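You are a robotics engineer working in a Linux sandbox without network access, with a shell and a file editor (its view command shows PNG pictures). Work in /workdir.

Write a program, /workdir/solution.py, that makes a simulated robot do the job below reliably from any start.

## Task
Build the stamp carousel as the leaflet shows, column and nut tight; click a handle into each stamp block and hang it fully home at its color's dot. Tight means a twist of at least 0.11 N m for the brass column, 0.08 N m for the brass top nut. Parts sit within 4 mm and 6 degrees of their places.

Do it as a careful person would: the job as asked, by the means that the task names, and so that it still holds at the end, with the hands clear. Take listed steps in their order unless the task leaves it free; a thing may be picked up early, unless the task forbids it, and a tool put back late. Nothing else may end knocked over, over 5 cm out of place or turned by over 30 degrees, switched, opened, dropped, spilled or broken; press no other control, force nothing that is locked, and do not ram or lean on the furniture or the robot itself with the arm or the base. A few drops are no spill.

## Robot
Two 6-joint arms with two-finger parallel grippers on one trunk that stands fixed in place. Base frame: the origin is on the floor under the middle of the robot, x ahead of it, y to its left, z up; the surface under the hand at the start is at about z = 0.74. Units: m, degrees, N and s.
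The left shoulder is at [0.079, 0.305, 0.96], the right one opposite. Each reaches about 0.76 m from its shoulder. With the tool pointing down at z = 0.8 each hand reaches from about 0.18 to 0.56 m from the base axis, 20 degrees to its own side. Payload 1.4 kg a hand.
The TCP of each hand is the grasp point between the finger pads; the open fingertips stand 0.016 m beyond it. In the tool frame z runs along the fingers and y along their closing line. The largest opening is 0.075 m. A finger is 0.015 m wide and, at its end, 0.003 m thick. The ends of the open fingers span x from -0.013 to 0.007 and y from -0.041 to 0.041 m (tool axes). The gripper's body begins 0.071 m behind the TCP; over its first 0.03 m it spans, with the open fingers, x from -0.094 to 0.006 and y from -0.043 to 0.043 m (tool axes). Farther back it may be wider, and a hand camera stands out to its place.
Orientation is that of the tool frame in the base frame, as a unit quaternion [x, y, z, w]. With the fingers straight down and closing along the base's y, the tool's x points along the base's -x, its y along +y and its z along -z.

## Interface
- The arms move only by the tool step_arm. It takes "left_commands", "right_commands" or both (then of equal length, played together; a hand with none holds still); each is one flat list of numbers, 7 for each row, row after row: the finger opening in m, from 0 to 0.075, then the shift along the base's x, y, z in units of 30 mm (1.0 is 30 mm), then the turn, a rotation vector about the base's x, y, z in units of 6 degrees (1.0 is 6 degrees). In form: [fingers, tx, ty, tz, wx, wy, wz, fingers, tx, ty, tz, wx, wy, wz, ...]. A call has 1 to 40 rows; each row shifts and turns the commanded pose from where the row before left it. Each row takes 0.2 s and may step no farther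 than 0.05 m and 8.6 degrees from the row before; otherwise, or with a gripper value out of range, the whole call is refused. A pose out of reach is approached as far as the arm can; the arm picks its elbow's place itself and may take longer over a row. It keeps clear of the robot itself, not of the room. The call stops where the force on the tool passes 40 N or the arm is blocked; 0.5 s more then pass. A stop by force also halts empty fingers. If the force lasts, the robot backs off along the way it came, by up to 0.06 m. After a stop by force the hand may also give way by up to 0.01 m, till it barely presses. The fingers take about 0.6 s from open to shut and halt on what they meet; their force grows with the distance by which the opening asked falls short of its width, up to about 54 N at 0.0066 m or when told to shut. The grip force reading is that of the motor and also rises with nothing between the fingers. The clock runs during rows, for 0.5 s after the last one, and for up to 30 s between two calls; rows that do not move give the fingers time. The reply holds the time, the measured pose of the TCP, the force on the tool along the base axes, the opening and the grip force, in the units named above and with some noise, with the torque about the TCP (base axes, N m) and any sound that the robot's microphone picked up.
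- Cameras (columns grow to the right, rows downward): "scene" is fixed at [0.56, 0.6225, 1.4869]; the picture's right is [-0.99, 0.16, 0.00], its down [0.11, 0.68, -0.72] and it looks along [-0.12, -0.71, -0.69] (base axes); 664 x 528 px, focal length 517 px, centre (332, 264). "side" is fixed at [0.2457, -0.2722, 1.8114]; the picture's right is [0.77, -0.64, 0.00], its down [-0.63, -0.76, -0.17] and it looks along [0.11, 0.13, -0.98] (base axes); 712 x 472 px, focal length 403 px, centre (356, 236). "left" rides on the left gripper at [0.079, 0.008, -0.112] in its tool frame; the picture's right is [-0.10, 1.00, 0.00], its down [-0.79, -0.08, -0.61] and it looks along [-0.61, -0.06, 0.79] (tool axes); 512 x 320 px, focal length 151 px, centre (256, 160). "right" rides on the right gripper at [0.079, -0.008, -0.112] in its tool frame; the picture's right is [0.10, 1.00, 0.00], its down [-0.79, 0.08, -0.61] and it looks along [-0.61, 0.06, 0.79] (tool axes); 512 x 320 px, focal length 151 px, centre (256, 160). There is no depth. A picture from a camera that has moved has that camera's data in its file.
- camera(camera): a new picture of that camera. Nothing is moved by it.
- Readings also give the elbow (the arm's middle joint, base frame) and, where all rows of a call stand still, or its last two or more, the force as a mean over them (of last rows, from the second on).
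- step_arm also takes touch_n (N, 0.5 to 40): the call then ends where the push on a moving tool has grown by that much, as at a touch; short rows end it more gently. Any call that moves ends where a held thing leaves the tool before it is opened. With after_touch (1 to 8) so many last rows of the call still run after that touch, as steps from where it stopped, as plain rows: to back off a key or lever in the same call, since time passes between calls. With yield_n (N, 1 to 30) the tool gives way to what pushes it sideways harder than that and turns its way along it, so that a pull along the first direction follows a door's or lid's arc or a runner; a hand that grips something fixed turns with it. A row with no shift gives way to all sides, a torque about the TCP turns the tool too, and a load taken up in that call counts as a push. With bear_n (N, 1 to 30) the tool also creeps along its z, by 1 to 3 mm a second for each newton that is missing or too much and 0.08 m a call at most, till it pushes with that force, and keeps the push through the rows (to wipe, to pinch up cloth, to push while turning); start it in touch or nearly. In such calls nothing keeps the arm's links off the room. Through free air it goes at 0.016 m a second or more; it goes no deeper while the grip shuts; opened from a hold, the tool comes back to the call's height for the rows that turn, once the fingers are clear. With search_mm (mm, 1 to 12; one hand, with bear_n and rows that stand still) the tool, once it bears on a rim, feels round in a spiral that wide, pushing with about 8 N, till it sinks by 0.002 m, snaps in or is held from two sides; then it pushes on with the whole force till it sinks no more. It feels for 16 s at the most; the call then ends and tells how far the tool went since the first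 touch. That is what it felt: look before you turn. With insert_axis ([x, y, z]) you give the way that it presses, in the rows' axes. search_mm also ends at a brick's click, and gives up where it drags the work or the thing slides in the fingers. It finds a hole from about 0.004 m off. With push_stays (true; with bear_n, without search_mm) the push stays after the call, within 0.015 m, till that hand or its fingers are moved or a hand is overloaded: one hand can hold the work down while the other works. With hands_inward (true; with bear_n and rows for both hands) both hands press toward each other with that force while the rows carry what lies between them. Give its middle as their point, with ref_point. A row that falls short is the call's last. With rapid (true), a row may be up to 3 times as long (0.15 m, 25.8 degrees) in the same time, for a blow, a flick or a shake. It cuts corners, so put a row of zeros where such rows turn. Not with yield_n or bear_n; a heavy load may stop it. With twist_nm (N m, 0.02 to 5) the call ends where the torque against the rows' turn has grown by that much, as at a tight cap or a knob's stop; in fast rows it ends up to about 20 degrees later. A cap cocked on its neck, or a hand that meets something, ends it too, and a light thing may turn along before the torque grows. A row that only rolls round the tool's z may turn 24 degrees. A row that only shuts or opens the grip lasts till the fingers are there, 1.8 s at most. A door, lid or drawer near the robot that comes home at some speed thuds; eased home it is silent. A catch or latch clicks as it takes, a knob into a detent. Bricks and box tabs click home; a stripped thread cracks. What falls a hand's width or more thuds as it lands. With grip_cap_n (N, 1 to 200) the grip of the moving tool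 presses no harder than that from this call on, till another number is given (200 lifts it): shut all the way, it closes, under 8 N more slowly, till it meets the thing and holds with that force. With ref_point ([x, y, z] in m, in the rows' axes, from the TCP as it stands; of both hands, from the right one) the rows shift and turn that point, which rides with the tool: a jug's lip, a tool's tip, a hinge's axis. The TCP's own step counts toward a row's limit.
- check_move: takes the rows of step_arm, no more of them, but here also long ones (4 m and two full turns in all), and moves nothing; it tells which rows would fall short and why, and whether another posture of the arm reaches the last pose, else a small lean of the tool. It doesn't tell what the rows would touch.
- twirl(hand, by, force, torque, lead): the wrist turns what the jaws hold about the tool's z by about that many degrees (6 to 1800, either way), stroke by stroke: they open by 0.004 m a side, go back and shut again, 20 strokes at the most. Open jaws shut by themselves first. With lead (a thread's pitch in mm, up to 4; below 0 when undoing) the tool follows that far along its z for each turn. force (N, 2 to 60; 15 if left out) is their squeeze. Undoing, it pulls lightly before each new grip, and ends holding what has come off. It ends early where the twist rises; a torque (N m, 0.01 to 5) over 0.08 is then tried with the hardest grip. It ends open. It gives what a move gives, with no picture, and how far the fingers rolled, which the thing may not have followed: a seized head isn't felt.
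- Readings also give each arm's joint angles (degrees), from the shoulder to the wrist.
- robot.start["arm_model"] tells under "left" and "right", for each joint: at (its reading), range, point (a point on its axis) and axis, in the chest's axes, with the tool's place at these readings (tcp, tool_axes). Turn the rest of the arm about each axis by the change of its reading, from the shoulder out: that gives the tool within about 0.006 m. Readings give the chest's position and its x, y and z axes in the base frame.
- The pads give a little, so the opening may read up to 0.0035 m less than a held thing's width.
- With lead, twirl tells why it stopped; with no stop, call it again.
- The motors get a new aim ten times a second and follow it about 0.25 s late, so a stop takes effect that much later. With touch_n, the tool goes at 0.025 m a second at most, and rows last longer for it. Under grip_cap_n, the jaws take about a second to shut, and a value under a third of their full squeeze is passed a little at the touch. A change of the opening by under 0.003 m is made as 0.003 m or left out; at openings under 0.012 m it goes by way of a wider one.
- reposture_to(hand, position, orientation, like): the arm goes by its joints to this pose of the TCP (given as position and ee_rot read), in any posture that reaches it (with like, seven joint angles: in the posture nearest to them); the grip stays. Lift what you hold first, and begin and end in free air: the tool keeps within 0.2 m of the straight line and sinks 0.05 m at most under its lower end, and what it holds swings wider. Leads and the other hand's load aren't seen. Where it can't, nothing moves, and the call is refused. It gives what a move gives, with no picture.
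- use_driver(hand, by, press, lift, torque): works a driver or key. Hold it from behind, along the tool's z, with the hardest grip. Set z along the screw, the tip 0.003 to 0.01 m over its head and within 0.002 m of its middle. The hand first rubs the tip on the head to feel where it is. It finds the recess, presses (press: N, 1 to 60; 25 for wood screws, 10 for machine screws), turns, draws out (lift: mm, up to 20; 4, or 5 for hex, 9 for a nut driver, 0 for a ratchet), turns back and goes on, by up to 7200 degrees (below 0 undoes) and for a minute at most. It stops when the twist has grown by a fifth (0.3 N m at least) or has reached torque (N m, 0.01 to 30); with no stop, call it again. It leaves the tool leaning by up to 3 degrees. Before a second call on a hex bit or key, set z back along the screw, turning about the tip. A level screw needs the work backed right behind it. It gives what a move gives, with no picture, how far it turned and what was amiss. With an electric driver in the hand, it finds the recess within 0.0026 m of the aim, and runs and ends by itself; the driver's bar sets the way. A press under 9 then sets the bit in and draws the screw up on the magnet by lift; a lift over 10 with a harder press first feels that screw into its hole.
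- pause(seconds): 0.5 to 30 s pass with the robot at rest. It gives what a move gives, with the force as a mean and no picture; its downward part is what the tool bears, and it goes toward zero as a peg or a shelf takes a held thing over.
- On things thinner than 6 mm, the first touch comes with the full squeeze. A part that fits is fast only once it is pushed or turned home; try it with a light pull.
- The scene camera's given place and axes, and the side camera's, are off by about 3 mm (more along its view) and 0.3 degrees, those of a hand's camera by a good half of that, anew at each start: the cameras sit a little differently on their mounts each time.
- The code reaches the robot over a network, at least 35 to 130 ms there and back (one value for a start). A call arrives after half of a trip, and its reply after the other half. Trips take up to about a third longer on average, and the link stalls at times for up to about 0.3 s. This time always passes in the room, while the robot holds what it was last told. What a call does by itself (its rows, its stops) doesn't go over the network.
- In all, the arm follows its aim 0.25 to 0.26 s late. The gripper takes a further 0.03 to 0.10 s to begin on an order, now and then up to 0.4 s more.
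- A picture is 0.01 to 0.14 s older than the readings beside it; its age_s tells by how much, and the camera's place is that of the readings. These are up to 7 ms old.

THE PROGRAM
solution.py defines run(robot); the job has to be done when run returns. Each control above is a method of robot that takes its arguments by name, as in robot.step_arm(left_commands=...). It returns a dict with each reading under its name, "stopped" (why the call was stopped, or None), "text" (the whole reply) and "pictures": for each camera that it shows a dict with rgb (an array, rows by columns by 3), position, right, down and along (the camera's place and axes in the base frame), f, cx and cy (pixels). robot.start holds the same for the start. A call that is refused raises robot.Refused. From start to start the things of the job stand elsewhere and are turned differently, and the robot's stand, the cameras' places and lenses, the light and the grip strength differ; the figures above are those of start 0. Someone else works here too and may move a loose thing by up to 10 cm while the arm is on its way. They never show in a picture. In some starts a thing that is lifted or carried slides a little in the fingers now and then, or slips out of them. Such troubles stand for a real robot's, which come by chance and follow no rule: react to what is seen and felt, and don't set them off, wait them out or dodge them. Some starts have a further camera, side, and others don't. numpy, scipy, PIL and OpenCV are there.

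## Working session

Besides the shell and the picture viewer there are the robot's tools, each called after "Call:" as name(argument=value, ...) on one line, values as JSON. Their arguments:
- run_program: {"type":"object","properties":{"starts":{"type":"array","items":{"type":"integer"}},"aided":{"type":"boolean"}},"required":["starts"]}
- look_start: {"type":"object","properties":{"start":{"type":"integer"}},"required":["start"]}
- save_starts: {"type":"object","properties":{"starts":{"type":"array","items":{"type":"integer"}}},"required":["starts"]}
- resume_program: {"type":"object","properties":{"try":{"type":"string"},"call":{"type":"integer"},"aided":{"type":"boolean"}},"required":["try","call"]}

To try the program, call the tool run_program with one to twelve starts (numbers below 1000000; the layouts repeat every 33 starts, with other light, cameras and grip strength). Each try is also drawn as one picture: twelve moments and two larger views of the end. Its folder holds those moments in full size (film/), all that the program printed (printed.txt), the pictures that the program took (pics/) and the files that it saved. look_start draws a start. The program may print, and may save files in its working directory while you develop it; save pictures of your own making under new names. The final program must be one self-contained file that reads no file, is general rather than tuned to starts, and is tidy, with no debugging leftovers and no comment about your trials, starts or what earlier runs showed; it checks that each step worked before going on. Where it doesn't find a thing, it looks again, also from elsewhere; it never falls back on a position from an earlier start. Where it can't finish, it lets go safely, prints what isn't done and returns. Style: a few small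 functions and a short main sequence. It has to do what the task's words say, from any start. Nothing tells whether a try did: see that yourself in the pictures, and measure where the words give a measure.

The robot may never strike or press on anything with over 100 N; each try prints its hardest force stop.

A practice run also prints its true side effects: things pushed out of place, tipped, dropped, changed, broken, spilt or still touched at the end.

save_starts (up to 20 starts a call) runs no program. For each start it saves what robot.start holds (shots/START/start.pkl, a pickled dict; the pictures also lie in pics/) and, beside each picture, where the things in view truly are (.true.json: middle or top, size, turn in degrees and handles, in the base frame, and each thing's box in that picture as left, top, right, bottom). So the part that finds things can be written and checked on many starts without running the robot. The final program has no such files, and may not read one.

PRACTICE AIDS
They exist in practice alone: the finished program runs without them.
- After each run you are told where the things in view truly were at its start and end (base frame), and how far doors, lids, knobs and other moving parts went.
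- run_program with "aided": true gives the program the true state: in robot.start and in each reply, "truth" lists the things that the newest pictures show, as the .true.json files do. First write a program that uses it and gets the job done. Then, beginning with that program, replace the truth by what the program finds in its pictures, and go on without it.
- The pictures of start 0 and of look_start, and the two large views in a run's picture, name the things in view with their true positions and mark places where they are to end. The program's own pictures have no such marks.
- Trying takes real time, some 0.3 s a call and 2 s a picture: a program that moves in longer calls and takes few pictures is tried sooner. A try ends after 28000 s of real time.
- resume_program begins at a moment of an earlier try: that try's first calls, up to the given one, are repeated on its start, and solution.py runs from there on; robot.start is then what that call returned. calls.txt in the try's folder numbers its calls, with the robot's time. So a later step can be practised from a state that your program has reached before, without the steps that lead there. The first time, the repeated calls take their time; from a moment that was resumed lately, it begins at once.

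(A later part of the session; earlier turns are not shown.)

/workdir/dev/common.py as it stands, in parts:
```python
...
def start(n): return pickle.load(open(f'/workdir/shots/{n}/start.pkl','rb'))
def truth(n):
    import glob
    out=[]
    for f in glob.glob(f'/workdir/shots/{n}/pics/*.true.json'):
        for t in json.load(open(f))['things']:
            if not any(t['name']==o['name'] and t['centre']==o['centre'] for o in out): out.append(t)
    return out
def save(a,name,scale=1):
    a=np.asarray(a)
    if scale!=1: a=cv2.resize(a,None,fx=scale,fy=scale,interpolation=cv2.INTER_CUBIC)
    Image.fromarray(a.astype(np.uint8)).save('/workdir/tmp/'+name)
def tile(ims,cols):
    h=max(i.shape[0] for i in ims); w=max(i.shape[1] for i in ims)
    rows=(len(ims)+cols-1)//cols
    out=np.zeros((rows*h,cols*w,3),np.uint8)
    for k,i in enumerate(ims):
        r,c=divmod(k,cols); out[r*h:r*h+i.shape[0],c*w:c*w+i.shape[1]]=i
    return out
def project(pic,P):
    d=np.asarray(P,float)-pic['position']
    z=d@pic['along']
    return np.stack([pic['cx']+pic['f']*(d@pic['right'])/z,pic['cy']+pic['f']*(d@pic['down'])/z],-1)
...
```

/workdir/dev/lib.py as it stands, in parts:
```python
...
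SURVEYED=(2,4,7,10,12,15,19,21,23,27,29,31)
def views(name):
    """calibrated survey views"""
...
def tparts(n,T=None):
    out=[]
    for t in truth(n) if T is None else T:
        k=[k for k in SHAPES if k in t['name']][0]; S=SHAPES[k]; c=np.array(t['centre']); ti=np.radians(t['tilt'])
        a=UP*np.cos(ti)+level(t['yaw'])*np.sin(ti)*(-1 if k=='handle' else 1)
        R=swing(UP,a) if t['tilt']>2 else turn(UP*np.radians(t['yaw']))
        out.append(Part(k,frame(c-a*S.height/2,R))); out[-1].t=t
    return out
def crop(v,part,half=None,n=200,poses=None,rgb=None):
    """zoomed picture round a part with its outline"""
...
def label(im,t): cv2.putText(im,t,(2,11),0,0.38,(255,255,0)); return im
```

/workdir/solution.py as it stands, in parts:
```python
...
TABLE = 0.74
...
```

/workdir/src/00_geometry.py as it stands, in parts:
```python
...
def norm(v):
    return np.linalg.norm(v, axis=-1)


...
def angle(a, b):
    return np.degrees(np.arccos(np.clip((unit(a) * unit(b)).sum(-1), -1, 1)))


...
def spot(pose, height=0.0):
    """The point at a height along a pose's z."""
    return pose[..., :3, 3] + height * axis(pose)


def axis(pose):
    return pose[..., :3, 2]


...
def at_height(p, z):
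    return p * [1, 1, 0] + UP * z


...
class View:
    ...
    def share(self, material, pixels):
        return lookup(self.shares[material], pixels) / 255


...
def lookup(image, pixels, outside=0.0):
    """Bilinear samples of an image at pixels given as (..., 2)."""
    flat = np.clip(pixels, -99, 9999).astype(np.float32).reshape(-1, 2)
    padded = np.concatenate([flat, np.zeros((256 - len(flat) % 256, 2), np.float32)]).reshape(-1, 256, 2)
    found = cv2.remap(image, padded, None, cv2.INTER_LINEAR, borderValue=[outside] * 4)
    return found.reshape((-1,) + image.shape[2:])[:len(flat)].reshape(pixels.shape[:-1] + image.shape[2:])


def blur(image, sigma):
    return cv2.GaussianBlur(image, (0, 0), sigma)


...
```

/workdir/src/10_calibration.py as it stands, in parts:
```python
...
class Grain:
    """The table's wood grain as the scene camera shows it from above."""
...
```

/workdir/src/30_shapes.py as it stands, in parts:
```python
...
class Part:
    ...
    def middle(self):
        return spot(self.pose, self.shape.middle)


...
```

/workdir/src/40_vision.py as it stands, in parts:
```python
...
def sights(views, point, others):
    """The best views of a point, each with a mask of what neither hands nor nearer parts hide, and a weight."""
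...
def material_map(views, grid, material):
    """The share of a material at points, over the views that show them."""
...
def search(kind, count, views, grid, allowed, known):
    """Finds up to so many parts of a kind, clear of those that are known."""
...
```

```bash
cd /workdir/dev; (python d1.py 2 4 7 10 12 15 > /tmp/a.txt 2>&1 &) ; python d1.py 19 21 23 27 29 31 > /tmp/b.txt 2>&1; sleep 8; cat /tmp/a.txt /tmp/b.txt; python - <<'E'
import sys; sys.path.insert(0,'/workdir/dev')
from common import *
for n in (2,31):
    for t in truth(n):
        if 'handle' in t['name'] or 'column' in t['name']: print(n,t)
E
```

```text
2 12s 16 [ 0.154 -2.01 ] MISS handle [ 0.358 -0.22   0.752] | foo 0.83 0.3 | whe 0.81 0.7 y269 | red 0.83 1.0 | ora 0.91 0.9 | yel 0.70 1.0 | gre 0.86 0.7 | blu 0.75 0.6 | pur 0.84 0.4 | col 0.76 1.2 | nut 0.72 1.9 | han 0.77 0.4 | han 0.73 0.7 | han 0.78 0.1 | han 0.74 0.8 | han 0.74 1.1
4 15s 16 [0.7   0.632] MISS handle [ 0.315 -0.258  0.753] | MISS handle [ 0.394 -0.394  0.752] | foo 0.95 1.5 | whe 0.79 0.4 y270 | red 0.87 0.8 | ora 0.83 1.2 | yel 0.72 0.9 | gre 0.87 1.5 | blu 0.80 1.0 | pur 0.82 0.9 | col 0.70 0.4 | nut 0.69 5.5 a90 | han 0.82 2.0 | han 0.80 2.0 | han 0.77 2.2 | han 0.74 12.7 a53
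7 13s 16 [-0.851  0.063] MISS handle [ 0.319 -0.365  0.752] | MISS handle [ 0.284 -0.422  0.752] | MISS handle [ 0.407 -0.264  0.753] | foo 0.97 0.4 | whe 0.73 0.2 y270 | red 0.81 0.1 | ora 0.82 0.6 | yel 0.71 0.8 | gre 0.91 0.3 | blu 0.79 0.3 | pur 0.90 0.9 | col 0.64 0.8 | nut 0.68 0.4 | han 0.77 0.2 | han 0.79 0.5 | han 0.79 0.4
10 12s 16 [-1.354  2.415] MISS handle [0.402 0.039 0.752] | foo 0.93 0.7 | whe 0.78 0.4 y270 | red 0.77 0.4 | ora 0.90 0.8 | yel 0.52 0.4 | gre 0.82 0.6 | blu 0.87 0.3 | pur 0.90 0.6 | col 0.50 0.5 | nut 0.69 1.4 | han 0.76 1.4 | han 0.78 0.5 | han 0.75 1.1 | han 0.59 0.4 | han 0.63 0.4
12 13s 16 [-1.38   0.177] MISS handle [ 0.439 -0.467  0.752] | MISS handle [ 0.476 -0.32   0.752] | foo 0.95 0.9 | whe 0.70 0.8 y270 | red 0.77 0.6 | ora 0.76 0.1 | yel 0.71 0.6 | gre 0.85 0.5 | blu 0.74 0.7 | pur 0.75 0.2 | col 0.63 0.7 | nut 0.72 1.4 | han 0.80 0.6 | han 0.68 0.4 | han 0.75 0.2 | han 0.79 0.5
15 14s 16 [-1.192  0.678] MISS column [ 0.352 -0.34   0.753] | MISS handle [ 0.366 -0.176  0.752] | MISS handle [ 0.542 -0.352  0.752] | foo 0.95 0.4 | whe 0.76 0.6 y270 | red 0.74 0.7 | ora 0.93 0.4 | yel 0.68 0.3 | gre 0.92 0.5 | blu 0.82 0.6 | pur 0.76 0.8 | nut 0.62 1.6 | han 0.82 0.7 | han 0.82 0.7 | han 0.77 0.2 | han 0.79 0.3
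19 12s 16 [ 1.206 -0.299] MISS handle [ 0.249 -0.286  0.752] | MISS handle [ 0.355 -0.259  0.753] | foo 0.95 0.5 | whe 0.72 0.6 y270 | red 0.81 0.4 | ora 0.87 0.2 | yel 0.82 1.2 | gre 0.92 0.7 | blu 0.84 0.4 | pur 0.76 0.4 | col 0.63 0.9 | nut 0.68 1.0 | han 0.83 0.8 | han 0.84 0.5 | han 0.74 1.6 | han 0.78 0.4
21 15s 16 [-0.453  0.641] MISS handle [ 0.363 -0.385  0.753] | MISS handle [ 0.354 -0.521  0.752] | MISS handle [ 0.478 -0.353  0.753] | MISS handle [ 0.471 -0.483  0.753] | foo 0.96 1.0 | whe 0.56 0.6 y271 | red 0.88 0.3 | ora 0.90 0.4 | yel 0.76 0.1 | gre 0.92 0.2 | blu 0.74 0.2 | pur 0.76 0.4 | col 0.68 0.1 | nut 0.58 1.8 | han 0.80 1.3 | han 0.73 1.2
23 14s 16 [-1.173 -0.995] MISS handle [ 0.34  -0.317  0.752] | foo 0.94 0.2 | whe 0.61 1.2 y270 | red 0.78 0.6 | ora 0.84 1.1 | yel 0.72 1.0 | gre 0.90 0.9 | blu 0.88 0.1 | pur 0.75 0.1 | col 0.70 0.2 | nut 0.62 0.5 a90 | han 0.72 0.6 | han 0.70 1.1 | han 0.79 0.8 | han 0.73 0.9 | han 0.77 0.4
27 11s 16 [2.097 0.744] MISS handle [ 0.366 -0.217  0.752] | MISS handle [ 0.503 -0.385  0.753] | foo 0.94 1.1 | whe 0.73 0.6 y271 | red 0.81 0.7 | ora 0.85 0.8 | yel 0.76 0.3 | gre 0.87 0.1 | blu 0.91 0.4 | pur 0.93 0.6 | col 0.67 0.4 | nut 0.79 1.2 | han 0.59 0.6 | han 0.76 2.8 a9 | han 0.75 1.1 a4 | han 0.78 0.6
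29 13s 15 [ 2.718 -4.922] MISS nut [ 0.546 -0.539  0.751] | MISS handle [ 0.586 -0.204  0.752] | foo 0.96 0.9 | whe 0.58 0.9 y270 | red 0.79 0.6 | ora 0.93 0.9 | yel 0.73 0.6 | gre 0.91 0.2 | blu 0.81 0.8 | pur 0.92 0.7 | col 0.67 0.4 | han 0.76 0.6 | han 0.67 0.7 | han 0.76 0.4 | han 0.73 0.5 | han 0.71 0.3
31 14s 16 [-0.252 -0.353] MISS handle [ 0.316 -0.216  0.753] | MISS handle [ 0.303 -0.289  0.752] | foo 0.88 1.9 | whe 0.87 0.4 y270 | red 0.84 0.5 | ora 0.91 0.5 | yel 0.76 0.9 | gre 0.88 0.3 | blu 0.85 0.8 | pur 0.90 0.1 | col 0.54 3.9 | nut 0.69 0.6 | han 0.77 1.9 | han 0.85 13.2 a53 | han 0.76 1.4 | han 0.75 1.7 z3
2 {'name': 'brass column', 'centre': [0.617, 0.082, 0.754], 'size': [0.03, 0.03, 0.117], 'yaw': 48.0, 'tilt': 91, 'foot_top_z': [0.737, 0.77], 'box': [400, 178, 424, 216]}
2 {'name': 'stamp handle', 'centre': [0.518, 0.035, 0.752], 'size': [0.025, 0.025, 0.059], 'yaw': 75.0, 'tilt': 90, 'foot_top_z': [0.74, 0.765], 'box': [379, 209, 388, 231]}
2 {'name': 'stamp handle', 'centre': [0.341, -0.219, 0.752], 'size': [0.025, 0.025, 0.059], 'yaw': 177.0, 'tilt': 90, 'foot_top_z': [0.737, 0.768], 'box': [334, 320, 346, 346]}
2 {'name': 'stamp handle', 'centre': [0.392, -0.265, 0.774], 'size': [0.025, 0.025, 0.059], 'yaw': -90.0, 'tilt': 0, 'foot_top_z': [0.745, 0.804], 'box': [362, 339, 373, 351]}
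2 {'name': 'stamp handle', 'centre': [0.561, -0.044, 0.752], 'size': [0.025, 0.025, 0.059], 'yaw': 121.0, 'tilt': 90, 'foot_top_z': [0.74, 0.765], 'box': [399, 235, 419, 253]}
2 {'name': 'stamp handle', 'centre': [0.448, -0.21, 0.774], 'size': [0.025, 0.025, 0.059], 'yaw': -90.0, 'tilt': 0, 'foot_top_z': [0.745, 0.804], 'box': [379, 309, 390, 321]}
2 {'name': 'stamp handle', 'centre': [0.465, -0.348, 0.752], 'size': [0.025, 0.025, 0.059], 'yaw': 94.0, 'tilt': 90, 'foot_top_z': [0.74, 0.765], 'box': [400, 361, 416, 388]}
31 {'name': 'brass column', 'centre': [0.341, -0.422, 0.754], 'size': [0.03, 0.03, 0.117], 'yaw': 50.0, 'tilt': 91, 'foot_top_z': [0.737, 0.77], 'box': [512, 198, 565, 228]}
31 {'name': 'stamp handle', 'centre': [0.331, -0.107, 0.752], 'size': [0.025, 0.025, 0.059], 'yaw': -29.0, 'tilt': 90, 'foot_top_z': [0.74, 0.765], 'box': [391, 237, 403, 264]}
31 {'name': 'stamp handle', 'centre': [0.299, -0.219, 0.755], 'size': [0.025, 0.025, 0.059], 'yaw': -170.0, 'tilt': 97, 'foot_top_z': [0.739, 0.772], 'box': [448, 250, 460, 266]}
31 {'name': 'stamp handle', 'centre': [0.286, -0.289, 0.752], 'size': [0.025, 0.025, 0.059], 'yaw': 180.0, 'tilt': 90, 'foot_top_z': [0.736, 0.769], 'box': [471, 250, 480, 256]}
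31 {'name': 'stamp handle', 'centre': [0.416, -0.165, 0.751], 'size': [0.025, 0.025, 0.059], 'yaw': 19.0, 'tilt': 82, 'foot_top_z': [0.732, 0.769]}
31 {'name': 'stamp handle', 'centre': [0.575, -0.244, 0.752], 'size': [0.025, 0.025, 0.059], 'yaw': 171.0, 'tilt': 90, 'foot_top_z': [0.74, 0.765], 'box': [423, 117, 434, 144]}
31 {'name': 'stamp handle', 'centre': [0.499, -0.296, 0.769], 'size': [0.025, 0.025, 0.059], 'yaw': 115.0, 'tilt': 0, 'foot_top_z': [0.74, 0.799], 'box': [457, 146, 470, 161]}
```

View /workdir/start0/pics/000_scene.png

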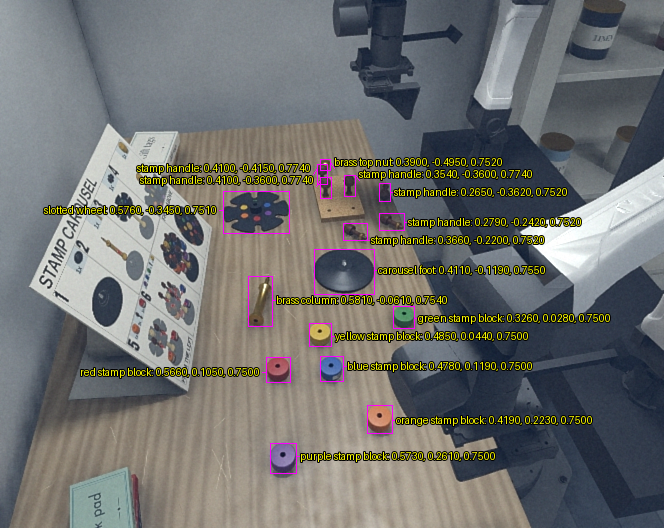

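```bash
cd /workdir/dev; cat > d1.py <<'E'
from lib import *
rows=[]
for n in [int(a) for a in sys.argv[2:]] or SURVEYED:
    vs=views(f's{n}')[:9]; t0=time.time()
    grid=Grain.grid([0.17,-0.8],[0.85,0.75])[::2,::2]; wood=material_map(vs,grid,'wood')
    lab,ids,st,_=cv2.connectedComponentsWithStats(cv2.morphologyEx(np.uint8(wood>0.55),cv2.MORPH_OPEN,np.ones((5,5)))); m=ids==1+st[1:,4].argmax()
    allowed=cv2.fillConvexPoly(np.zeros(m.shape,np.uint8),cv2.convexHull(cv2.findNonZero(np.uint8(m))),1)
    known=[]
    for k in SHAPES: known+=search(k,6 if k=='handle' else 1,vs,grid,allowed,known)
    T=tparts(n); res=[]; D=[]; cen=lambda p: spot(p.pose,p.shape.height/2)
    for t in T:
        c=[p for p in known if p.kind==t.kind]; p=min(c,key=lambda p:norm(cen(p)-cen(t))) if c else None
        if p is None or norm(cen(p)-cen(t))>0.015: res.append(f'MISS {t.kind} {cen(t)} tilt {t.t["tilt"]}'); continue
        D.append((p,t,cen(p)-cen(t)))
    X=np.array([[1,*t.middle[:2]] for p,t,d in D]); Y=np.array([d[:2] for p,t,d in D]); E=Y-X@np.linalg.lstsq(X,Y,rcond=None)[0]
    for (p,t,d),e in zip(D,E):
        an=angle(axis(p.pose),axis(t.pose)); an=min(an,180-an)
        if norm(e)>0.002 or an>4 or p.score<0.6 or abs(d[2])>0.002: res.append('%s %.2f %.1f%s'%(p.kind[:3],p.score,norm(e)*1e3,' a%.0f'%an if an>3 else '')+(' z%.0f'%(d[2]*1e3) if abs(d[2])>0.002 else ''))
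    print(n,'%.0fs'%(time.time()-t0),len(known),Y.mean(0)*1e3,' | '.join(res),flush=True)
    row=[]
    for p in [p for p in known if p.kind in('handle','nut','column')]:
        s=sights(vs,p.middle,[])
        row.append(label(np.vstack([crop(v,p,n=110) for v,_,_ in (s+s)[:2]]),'%d %.2f'%(n,p.score)))
    rows+=row+[row[0]*0]*(8-len(row))
save(tile(rows,16),f'd1_{sys.argv[1]}.png')
E
(python d1.py a 2 4 7 10 12 15 > /tmp/a.txt 2>&1 &) ; python d1.py b 19 21 23 27 29 31 > /tmp/b.txt 2>&1; sleep 8; cat /tmp/a.txt /tmp/b.txt
```

```text
2 13s 16 [ 0.061 -2.052] han 0.79 0.6 a89
4 11s 16 [1.123 1.668] nut 0.69 2.9 a90 | han 0.68 0.3 a13 | han 0.82 1.0 a90 | han 0.74 0.8 a53
7 9s 16 [-0.78   0.123] han 0.74 1.1 a90 | han 0.63 0.3 a89 | han 0.78 0.8 a15
10 12s 16 [-1.34   2.312] yel 0.52 0.5 | col 0.50 0.6 | han 0.56 0.3 a89 | han 0.59 0.5
12 14s 16 [-1.344  0.086] han 0.72 0.9 a90 | han 0.70 0.7 a90
15 12s 16 [-1.154  0.674] MISS column [ 0.338 -0.332  0.753] tilt 91 | han 0.76 0.8 a90 | han 0.80 1.7 a88
19 13s 16 [ 1.167 -0.219] han 0.73 0.4 a88 | han 0.74 0.6 a84
21 11s 16 [-0.241  0.331] MISS handle [ 0.362 -0.536  0.752] tilt 90 | whe 0.56 0.9 | nut 0.58 1.7 | han 0.70 1.6 a53 | han 0.81 0.4 a83 | han 0.62 1.7 a29 z-2
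23 12s 16 [-1.122 -1.075] nut 0.62 0.9 a90 | han 0.73 1.0 a89
27 13s 16 [2.314 0.395] han 0.67 0.7 a89 | han 0.59 0.3 | han 0.76 0.7 a9 | han 0.76 0.1 a75
29 13s 15 [ 2.763 -5.04 ] MISS nut [ 0.546 -0.539  0.752] tilt 0 | whe 0.58 0.9 | han 0.85 0.8 a90
31 13s 16 [-0.366 -1.706] col 0.54 0.4 | han 0.71 0.7 a18 | han 0.76 0.6 a90 | han 0.85 0.5 a53 | han 0.75 0.5 z3
```

View /workdir/tmp/d1_a.png

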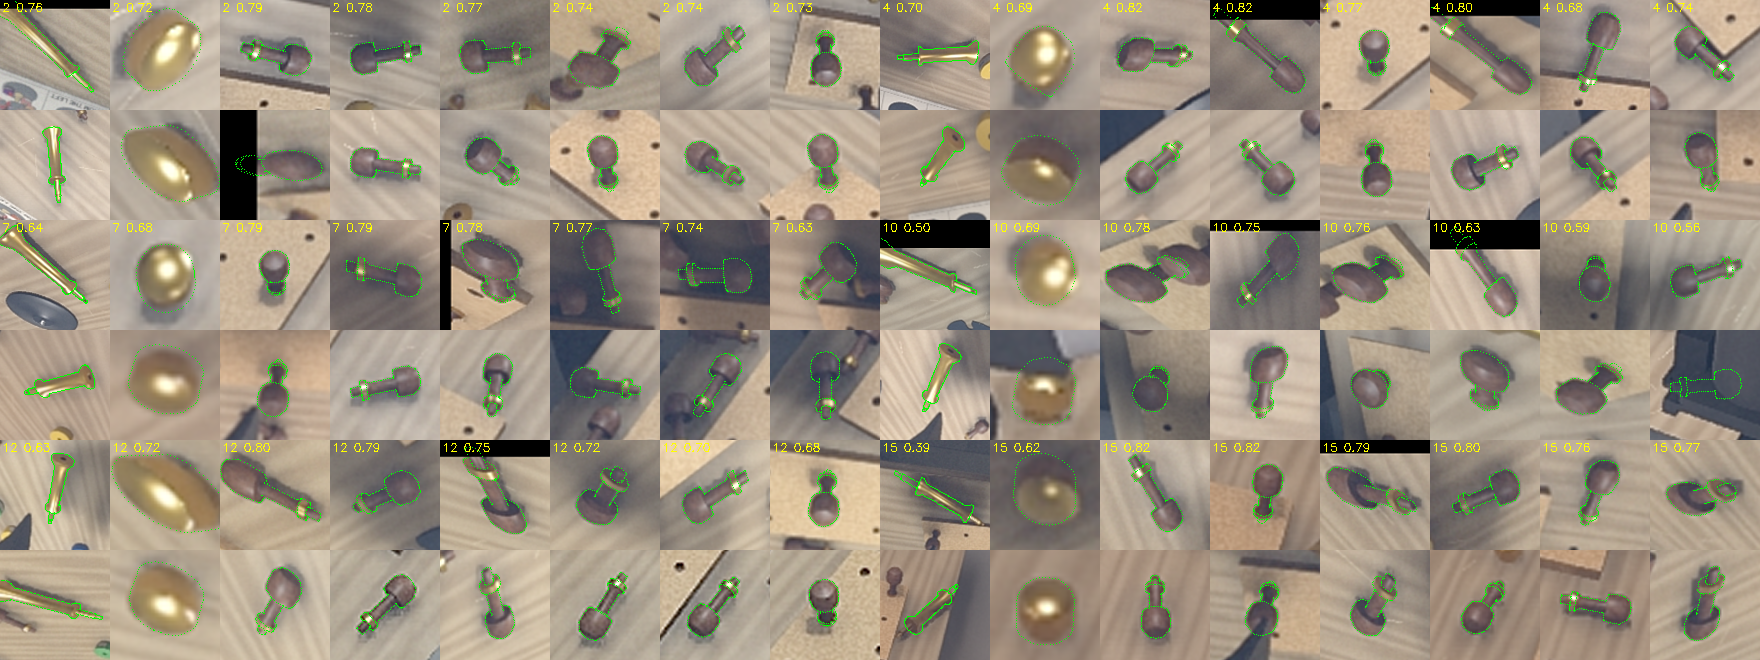

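View /workdir/tmp/d1_b.png

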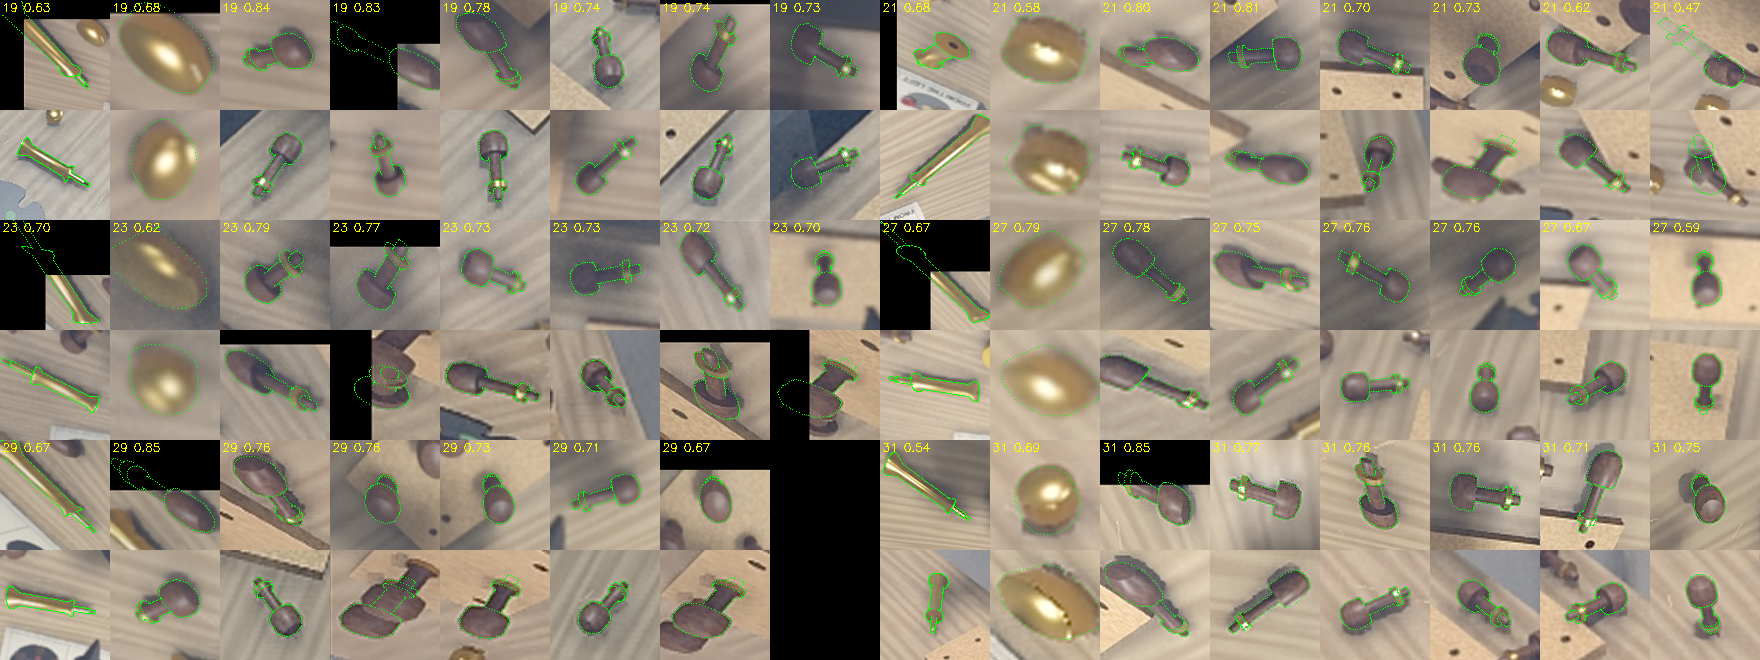

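```bash
cd /workdir/dev; ls ../shots | wc -l; python - <<'E'
import sys; sys.path.insert(0,'/workdir/dev')
from common import *
for n in range(33):
    T=truth(n); g=lambda k:[t for t in T if k in t['name']]
    f=lambda k:' '.join('(%.2f %.2f %.3f t%d)'%(*t['centre'],t['tilt']) for t in g(k))
    print(n,len(T),'foot',f('foot'),'wheel',f('wheel'),'col',f('column'),'nut',f('nut'),'blk',set(t['tilt'] for t in g('block')),'hand',[(t['tilt'],int(t['centre'][2]*1000)) for t in g('handle')])
E
```

```text
40
0 16 foot (0.41 -0.12 0.755 t0) wheel (0.58 -0.34 0.751 t0) col (0.58 -0.06 0.754 t91) nut (0.39 -0.49 0.752 t0) blk {0} hand [(90, 752), (0, 774), (90, 752), (90, 752), (0, 774), (0, 774)]
1 16 foot (0.45 -0.10 0.755 t0) wheel (0.58 -0.45 0.751 t0) col (0.49 -0.26 0.754 t91) nut (0.34 -0.21 0.752 t0) blk {0} hand [(90, 752), (90, 752), (90, 752), (82, 751), (0, 774), (90, 752)]
2 16 foot (0.36 0.06 0.755 t0) wheel (0.64 -0.38 0.751 t0) col (0.62 0.08 0.754 t91) nut (0.56 -0.17 0.752 t0) blk {0} hand [(90, 752), (90, 752), (0, 774), (90, 752), (0, 774), (90, 752)]
3 16 foot (0.45 -0.18 0.755 t0) wheel (0.60 -0.61 0.751 t0) col (0.69 -0.22 0.754 t91) nut (0.45 -0.57 0.752 t0) blk {0} hand [(90, 752), (82, 751), (90, 752), (90, 752), (0, 774), (90, 752)]
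4 16 foot (0.36 -0.02 0.755 t0) wheel (0.62 -0.35 0.751 t0) col (0.51 -0.03 0.754 t91) nut (0.48 -0.50 0.752 t0) blk {0} hand [(90, 752), (97, 755), (90, 752), (90, 752), (0, 774), (82, 751)]
5 16 foot (0.56 -0.01 0.755 t0) wheel (0.60 -0.32 0.751 t0) col (0.58 -0.15 0.754 t91) nut (0.51 -0.49 0.752 t0) blk {0} hand [(90, 752), (90, 752), (90, 752), (0, 774), (0, 774), (90, 752)]
6 16 foot (0.62 -0.12 0.755 t0) wheel (0.73 -0.41 0.751 t0) col (0.45 -0.17 0.753 t91) nut (0.52 -0.60 0.752 t0) blk {0} hand [(90, 752), (90, 752), (90, 752), (82, 751), (0, 774), (0, 774)]
7 16 foot (0.54 -0.23 0.755 t0) wheel (0.64 -0.42 0.751 t0) col (0.47 -0.10 0.754 t91) nut (0.50 -0.51 0.752 t0) blk {0} hand [(90, 752), (90, 752), (90, 752), (97, 755), (0, 774), (90, 752)]
8 16 foot (0.62 -0.12 0.755 t0) wheel (0.60 -0.32 0.751 t0) col (0.41 -0.08 0.754 t91) nut (0.51 -0.47 0.752 t0) blk {0} hand [(90, 752), (90, 752), (0, 774), (90, 752), (0, 774), (82, 751)]
9 16 foot (0.60 -0.19 0.755 t0) wheel (0.60 -0.46 0.751 t0) col (0.34 -0.12 0.754 t91) nut (0.45 -0.53 0.752 t0) blk {0} hand [(90, 752), (90, 752), (90, 752), (90, 752), (90, 752), (90, 752)]
10 16 foot (0.51 0.28 0.755 t0) wheel (0.58 -0.11 0.751 t0) col (0.43 -0.05 0.754 t91) nut (0.36 -0.26 0.752 t0) blk {0} hand [(0, 774), (0, 774), (90, 752), (90, 752), (0, 774), (90, 752)]
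11 16 foot (0.40 -0.05 0.755 t0) wheel (0.57 -0.41 0.751 t0) col (0.56 -0.19 0.754 t91) nut (0.33 -0.52 0.752 t0) blk {0} hand [(90, 752), (90, 752), (90, 752), (90, 752), (0, 774), (90, 752)]
12 16 foot (0.64 -0.10 0.755 t0) wheel (0.62 -0.45 0.751 t0) col (0.40 -0.01 0.754 t91) nut (0.62 -0.21 0.752 t0) blk {0} hand [(90, 752), (0, 774), (90, 752), (90, 752), (90, 752), (90, 752)]
13 16 foot (0.52 -0.02 0.755 t0) wheel (0.69 -0.22 0.751 t0) col (0.38 -0.03 0.754 t91) nut (0.53 -0.48 0.752 t0) blk {0} hand [(90, 752), (90, 752), (90, 752), (90, 752), (90, 752), (82, 751)]
14 16 foot (0.38 -0.18 0.755 t0) wheel (0.69 -0.52 0.751 t0) col (0.64 -0.16 0.754 t91) nut (0.55 -0.44 0.752 t0) blk {0} hand [(90, 752), (0, 774), (90, 752), (90, 752), (0, 774), (90, 752)]
15 16 foot (0.59 0.00 0.755 t0) wheel (0.71 -0.34 0.751 t0) col (0.34 -0.33 0.753 t91) nut (0.53 -0.42 0.752 t0) blk {0} hand [(90, 752), (90, 752), (0, 774), (90, 752), (90, 752), (90, 752)]
16 16 foot (0.35 -0.15 0.755 t0) wheel (0.58 -0.35 0.751 t0) col (0.63 -0.07 0.754 t91) nut (0.57 -0.55 0.752 t0) blk {0} hand [(90, 752), (90, 752), (90, 752), (0, 774), (90, 752), (90, 752)]
17 16 foot (0.47 0.05 0.755 t0) wheel (0.59 -0.24 0.751 t0) col (0.61 -0.00 0.754 t91) nut (0.55 -0.41 0.752 t0) blk {0} hand [(90, 752), (90, 752), (90, 752), (83, 751), (90, 752), (90, 752)]
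18 16 foot (0.43 -0.08 0.755 t0) wheel (0.54 -0.41 0.751 t0) col (0.53 -0.10 0.754 t91) nut (0.41 -0.46 0.752 t0) blk {0} hand [(90, 752), (90, 752), (90, 752), (0, 774), (0, 774), (90, 752)]
19 16 foot (0.51 -0.14 0.755 t0) wheel (0.57 -0.45 0.751 t0) col (0.58 -0.32 0.754 t91) nut (0.53 -0.26 0.752 t0) blk {0} hand [(90, 752), (90, 752), (90, 752), (82, 751), (90, 752), (90, 752)]
20 16 foot (0.35 0.07 0.755 t0) wheel (0.62 -0.30 0.751 t0) col (0.56 -0.47 0.754 t91) nut (0.47 -0.39 0.752 t0) blk {0} hand [(90, 752), (90, 752), (90, 752), (90, 752), (82, 751), (90, 752)]
21 16 foot (0.56 -0.21 0.755 t0) wheel (0.62 -0.59 0.751 t0) col (0.70 -0.04 0.754 t91) nut (0.47 -0.56 0.752 t0) blk {0} hand [(90, 752), (82, 751), (90, 752), (82, 751), (0, 774), (103, 757)]
22 16 foot (0.52 -0.11 0.755 t0) wheel (0.63 -0.42 0.751 t0) col (0.64 -0.04 0.754 t91) nut (0.30 -0.39 0.752 t0) blk {0} hand [(90, 752), (90, 752), (82, 751), (90, 752), (0, 774), (90, 752)]
23 16 foot (0.56 -0.06 0.755 t0) wheel (0.58 -0.46 0.751 t0) col (0.62 -0.23 0.754 t91) nut (0.38 -0.46 0.752 t0) blk {0} hand [(90, 752), (0, 774), (90, 752), (90, 752), (90, 752), (90, 752)]
24 16 foot (0.39 -0.09 0.755 t0) wheel (0.57 -0.38 0.751 t0) col (0.56 -0.07 0.754 t91) nut (0.31 -0.51 0.752 t0) blk {0} hand [(90, 752), (0, 774), (90, 752), (90, 752), (0, 774), (0, 774)]
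25 16 foot (0.58 0.02 0.755 t0) wheel (0.63 -0.30 0.751 t0) col (0.42 0.01 0.754 t91) nut (0.43 -0.06 0.752 t0) blk {0} hand [(90, 752), (90, 752), (90, 752), (90, 752), (0, 774), (0, 774)]
26 16 foot (0.52 -0.18 0.755 t0) wheel (0.65 -0.45 0.751 t0) col (0.34 -0.13 0.753 t91) nut (0.35 -0.56 0.752 t0) blk {0} hand [(90, 752), (90, 752), (90, 752), (90, 752), (0, 774), (90, 752)]
27 16 foot (0.40 -0.05 0.755 t0) wheel (0.69 -0.43 0.751 t0) col (0.63 -0.23 0.754 t91) nut (0.65 -0.11 0.752 t0) blk {0} hand [(90, 752), (0, 774), (90, 752), (90, 752), (82, 751), (90, 752)]
28 16 foot (0.57 -0.11 0.755 t0) wheel (0.58 -0.49 0.751 t0) col (0.41 -0.59 0.754 t91) nut (0.29 -0.53 0.752 t0) blk {0} hand [(90, 752), (90, 752), (90, 752), (90, 752), (0, 774), (0, 774)]
29 16 foot (0.51 -0.06 0.755 t0) wheel (0.73 -0.49 0.751 t0) col (0.64 -0.16 0.754 t91) nut (0.55 -0.54 0.752 t0) blk {0} hand [(90, 752), (0, 774), (0, 774), (90, 752), (0, 774), (90, 752)]
30 16 foot (0.48 -0.10 0.755 t0) wheel (0.57 -0.43 0.751 t0) col (0.51 -0.26 0.754 t91) nut (0.33 -0.48 0.752 t0) blk {0} hand [(82, 751), (90, 752), (90, 752), (90, 752), (90, 752), (0, 774)]
31 16 foot (0.31 0.05 0.755 t0) wheel (0.56 -0.02 0.751 t0) col (0.34 -0.42 0.754 t91) nut (0.63 -0.16 0.752 t0) blk {0} hand [(90, 752), (97, 755), (90, 752), (82, 751), (90, 752), (0, 769)]
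32 16 foot (0.52 -0.15 0.755 t0) wheel (0.73 -0.48 0.751 t0) col (0.68 -0.12 0.754 t91) nut (0.53 -0.54 0.752 t0) blk {0} hand [(0, 774), (97, 755), (90, 752), (90, 752), (0, 774), (90, 752)]
```

```bash
cd /workdir/dev; cat > m1.py <<'E'
from lib import *
ims=[]
for n in SURVEYED:
    vs=views(f's{n}')[:9]
    grid=Grain.grid([0.15,-0.85],[0.95,0.75])[::2,::2]
    wood=material_map(vs,grid,'wood'); cork=material_map(vs,at_height(grid,TABLE+.015),'cork')
    best=np.max([blur(np.float32(v.share('wood',v.project(grid))*lookup(v.clear,v.project(grid))),0.8) for v in vs],0)
    im=np.uint8(255*np.dstack([cork,wood,best]).clip(0,1))
    im=np.ascontiguousarray(im[::-1,::-1])
    ims.append(label(im,str(n)))
save(tile(ims,4),'m1.png')
E
python m1.py; python - <<'E'
import sys; sys.path.insert(0,'/workdir/dev')
from common import *
s=start(0); print(s['arm_model']['left']['range'], s['arm_model']['right']['range']); print(s['arm_model']['left']['point'])
E
```

```text
[[-148.0, 173.0], [-88.0, 118.0], [0.0, 0.0], [2.0, 175.0], [-88.0, 88.0], [2.0, 178.0], [-118.0, 118.0]] [[-148.0, 173.0], [-88.0, 118.0], [0.0, 0.0], [2.0, 175.0], [-88.0, 88.0], [2.0, 178.0], [-118.0, 118.0]]
[[0.06, 0.3, -0.0409], [0.0794, 0.3048, 0.0], [0.0794, 0.3048, 0.0], [0.1122, 0.3128, 0.2618], [0.3551, 0.3726, 0.2291], [0.3927, 0.3818, 0.1546], [0.3538, 0.3727, 0.1198]]
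```

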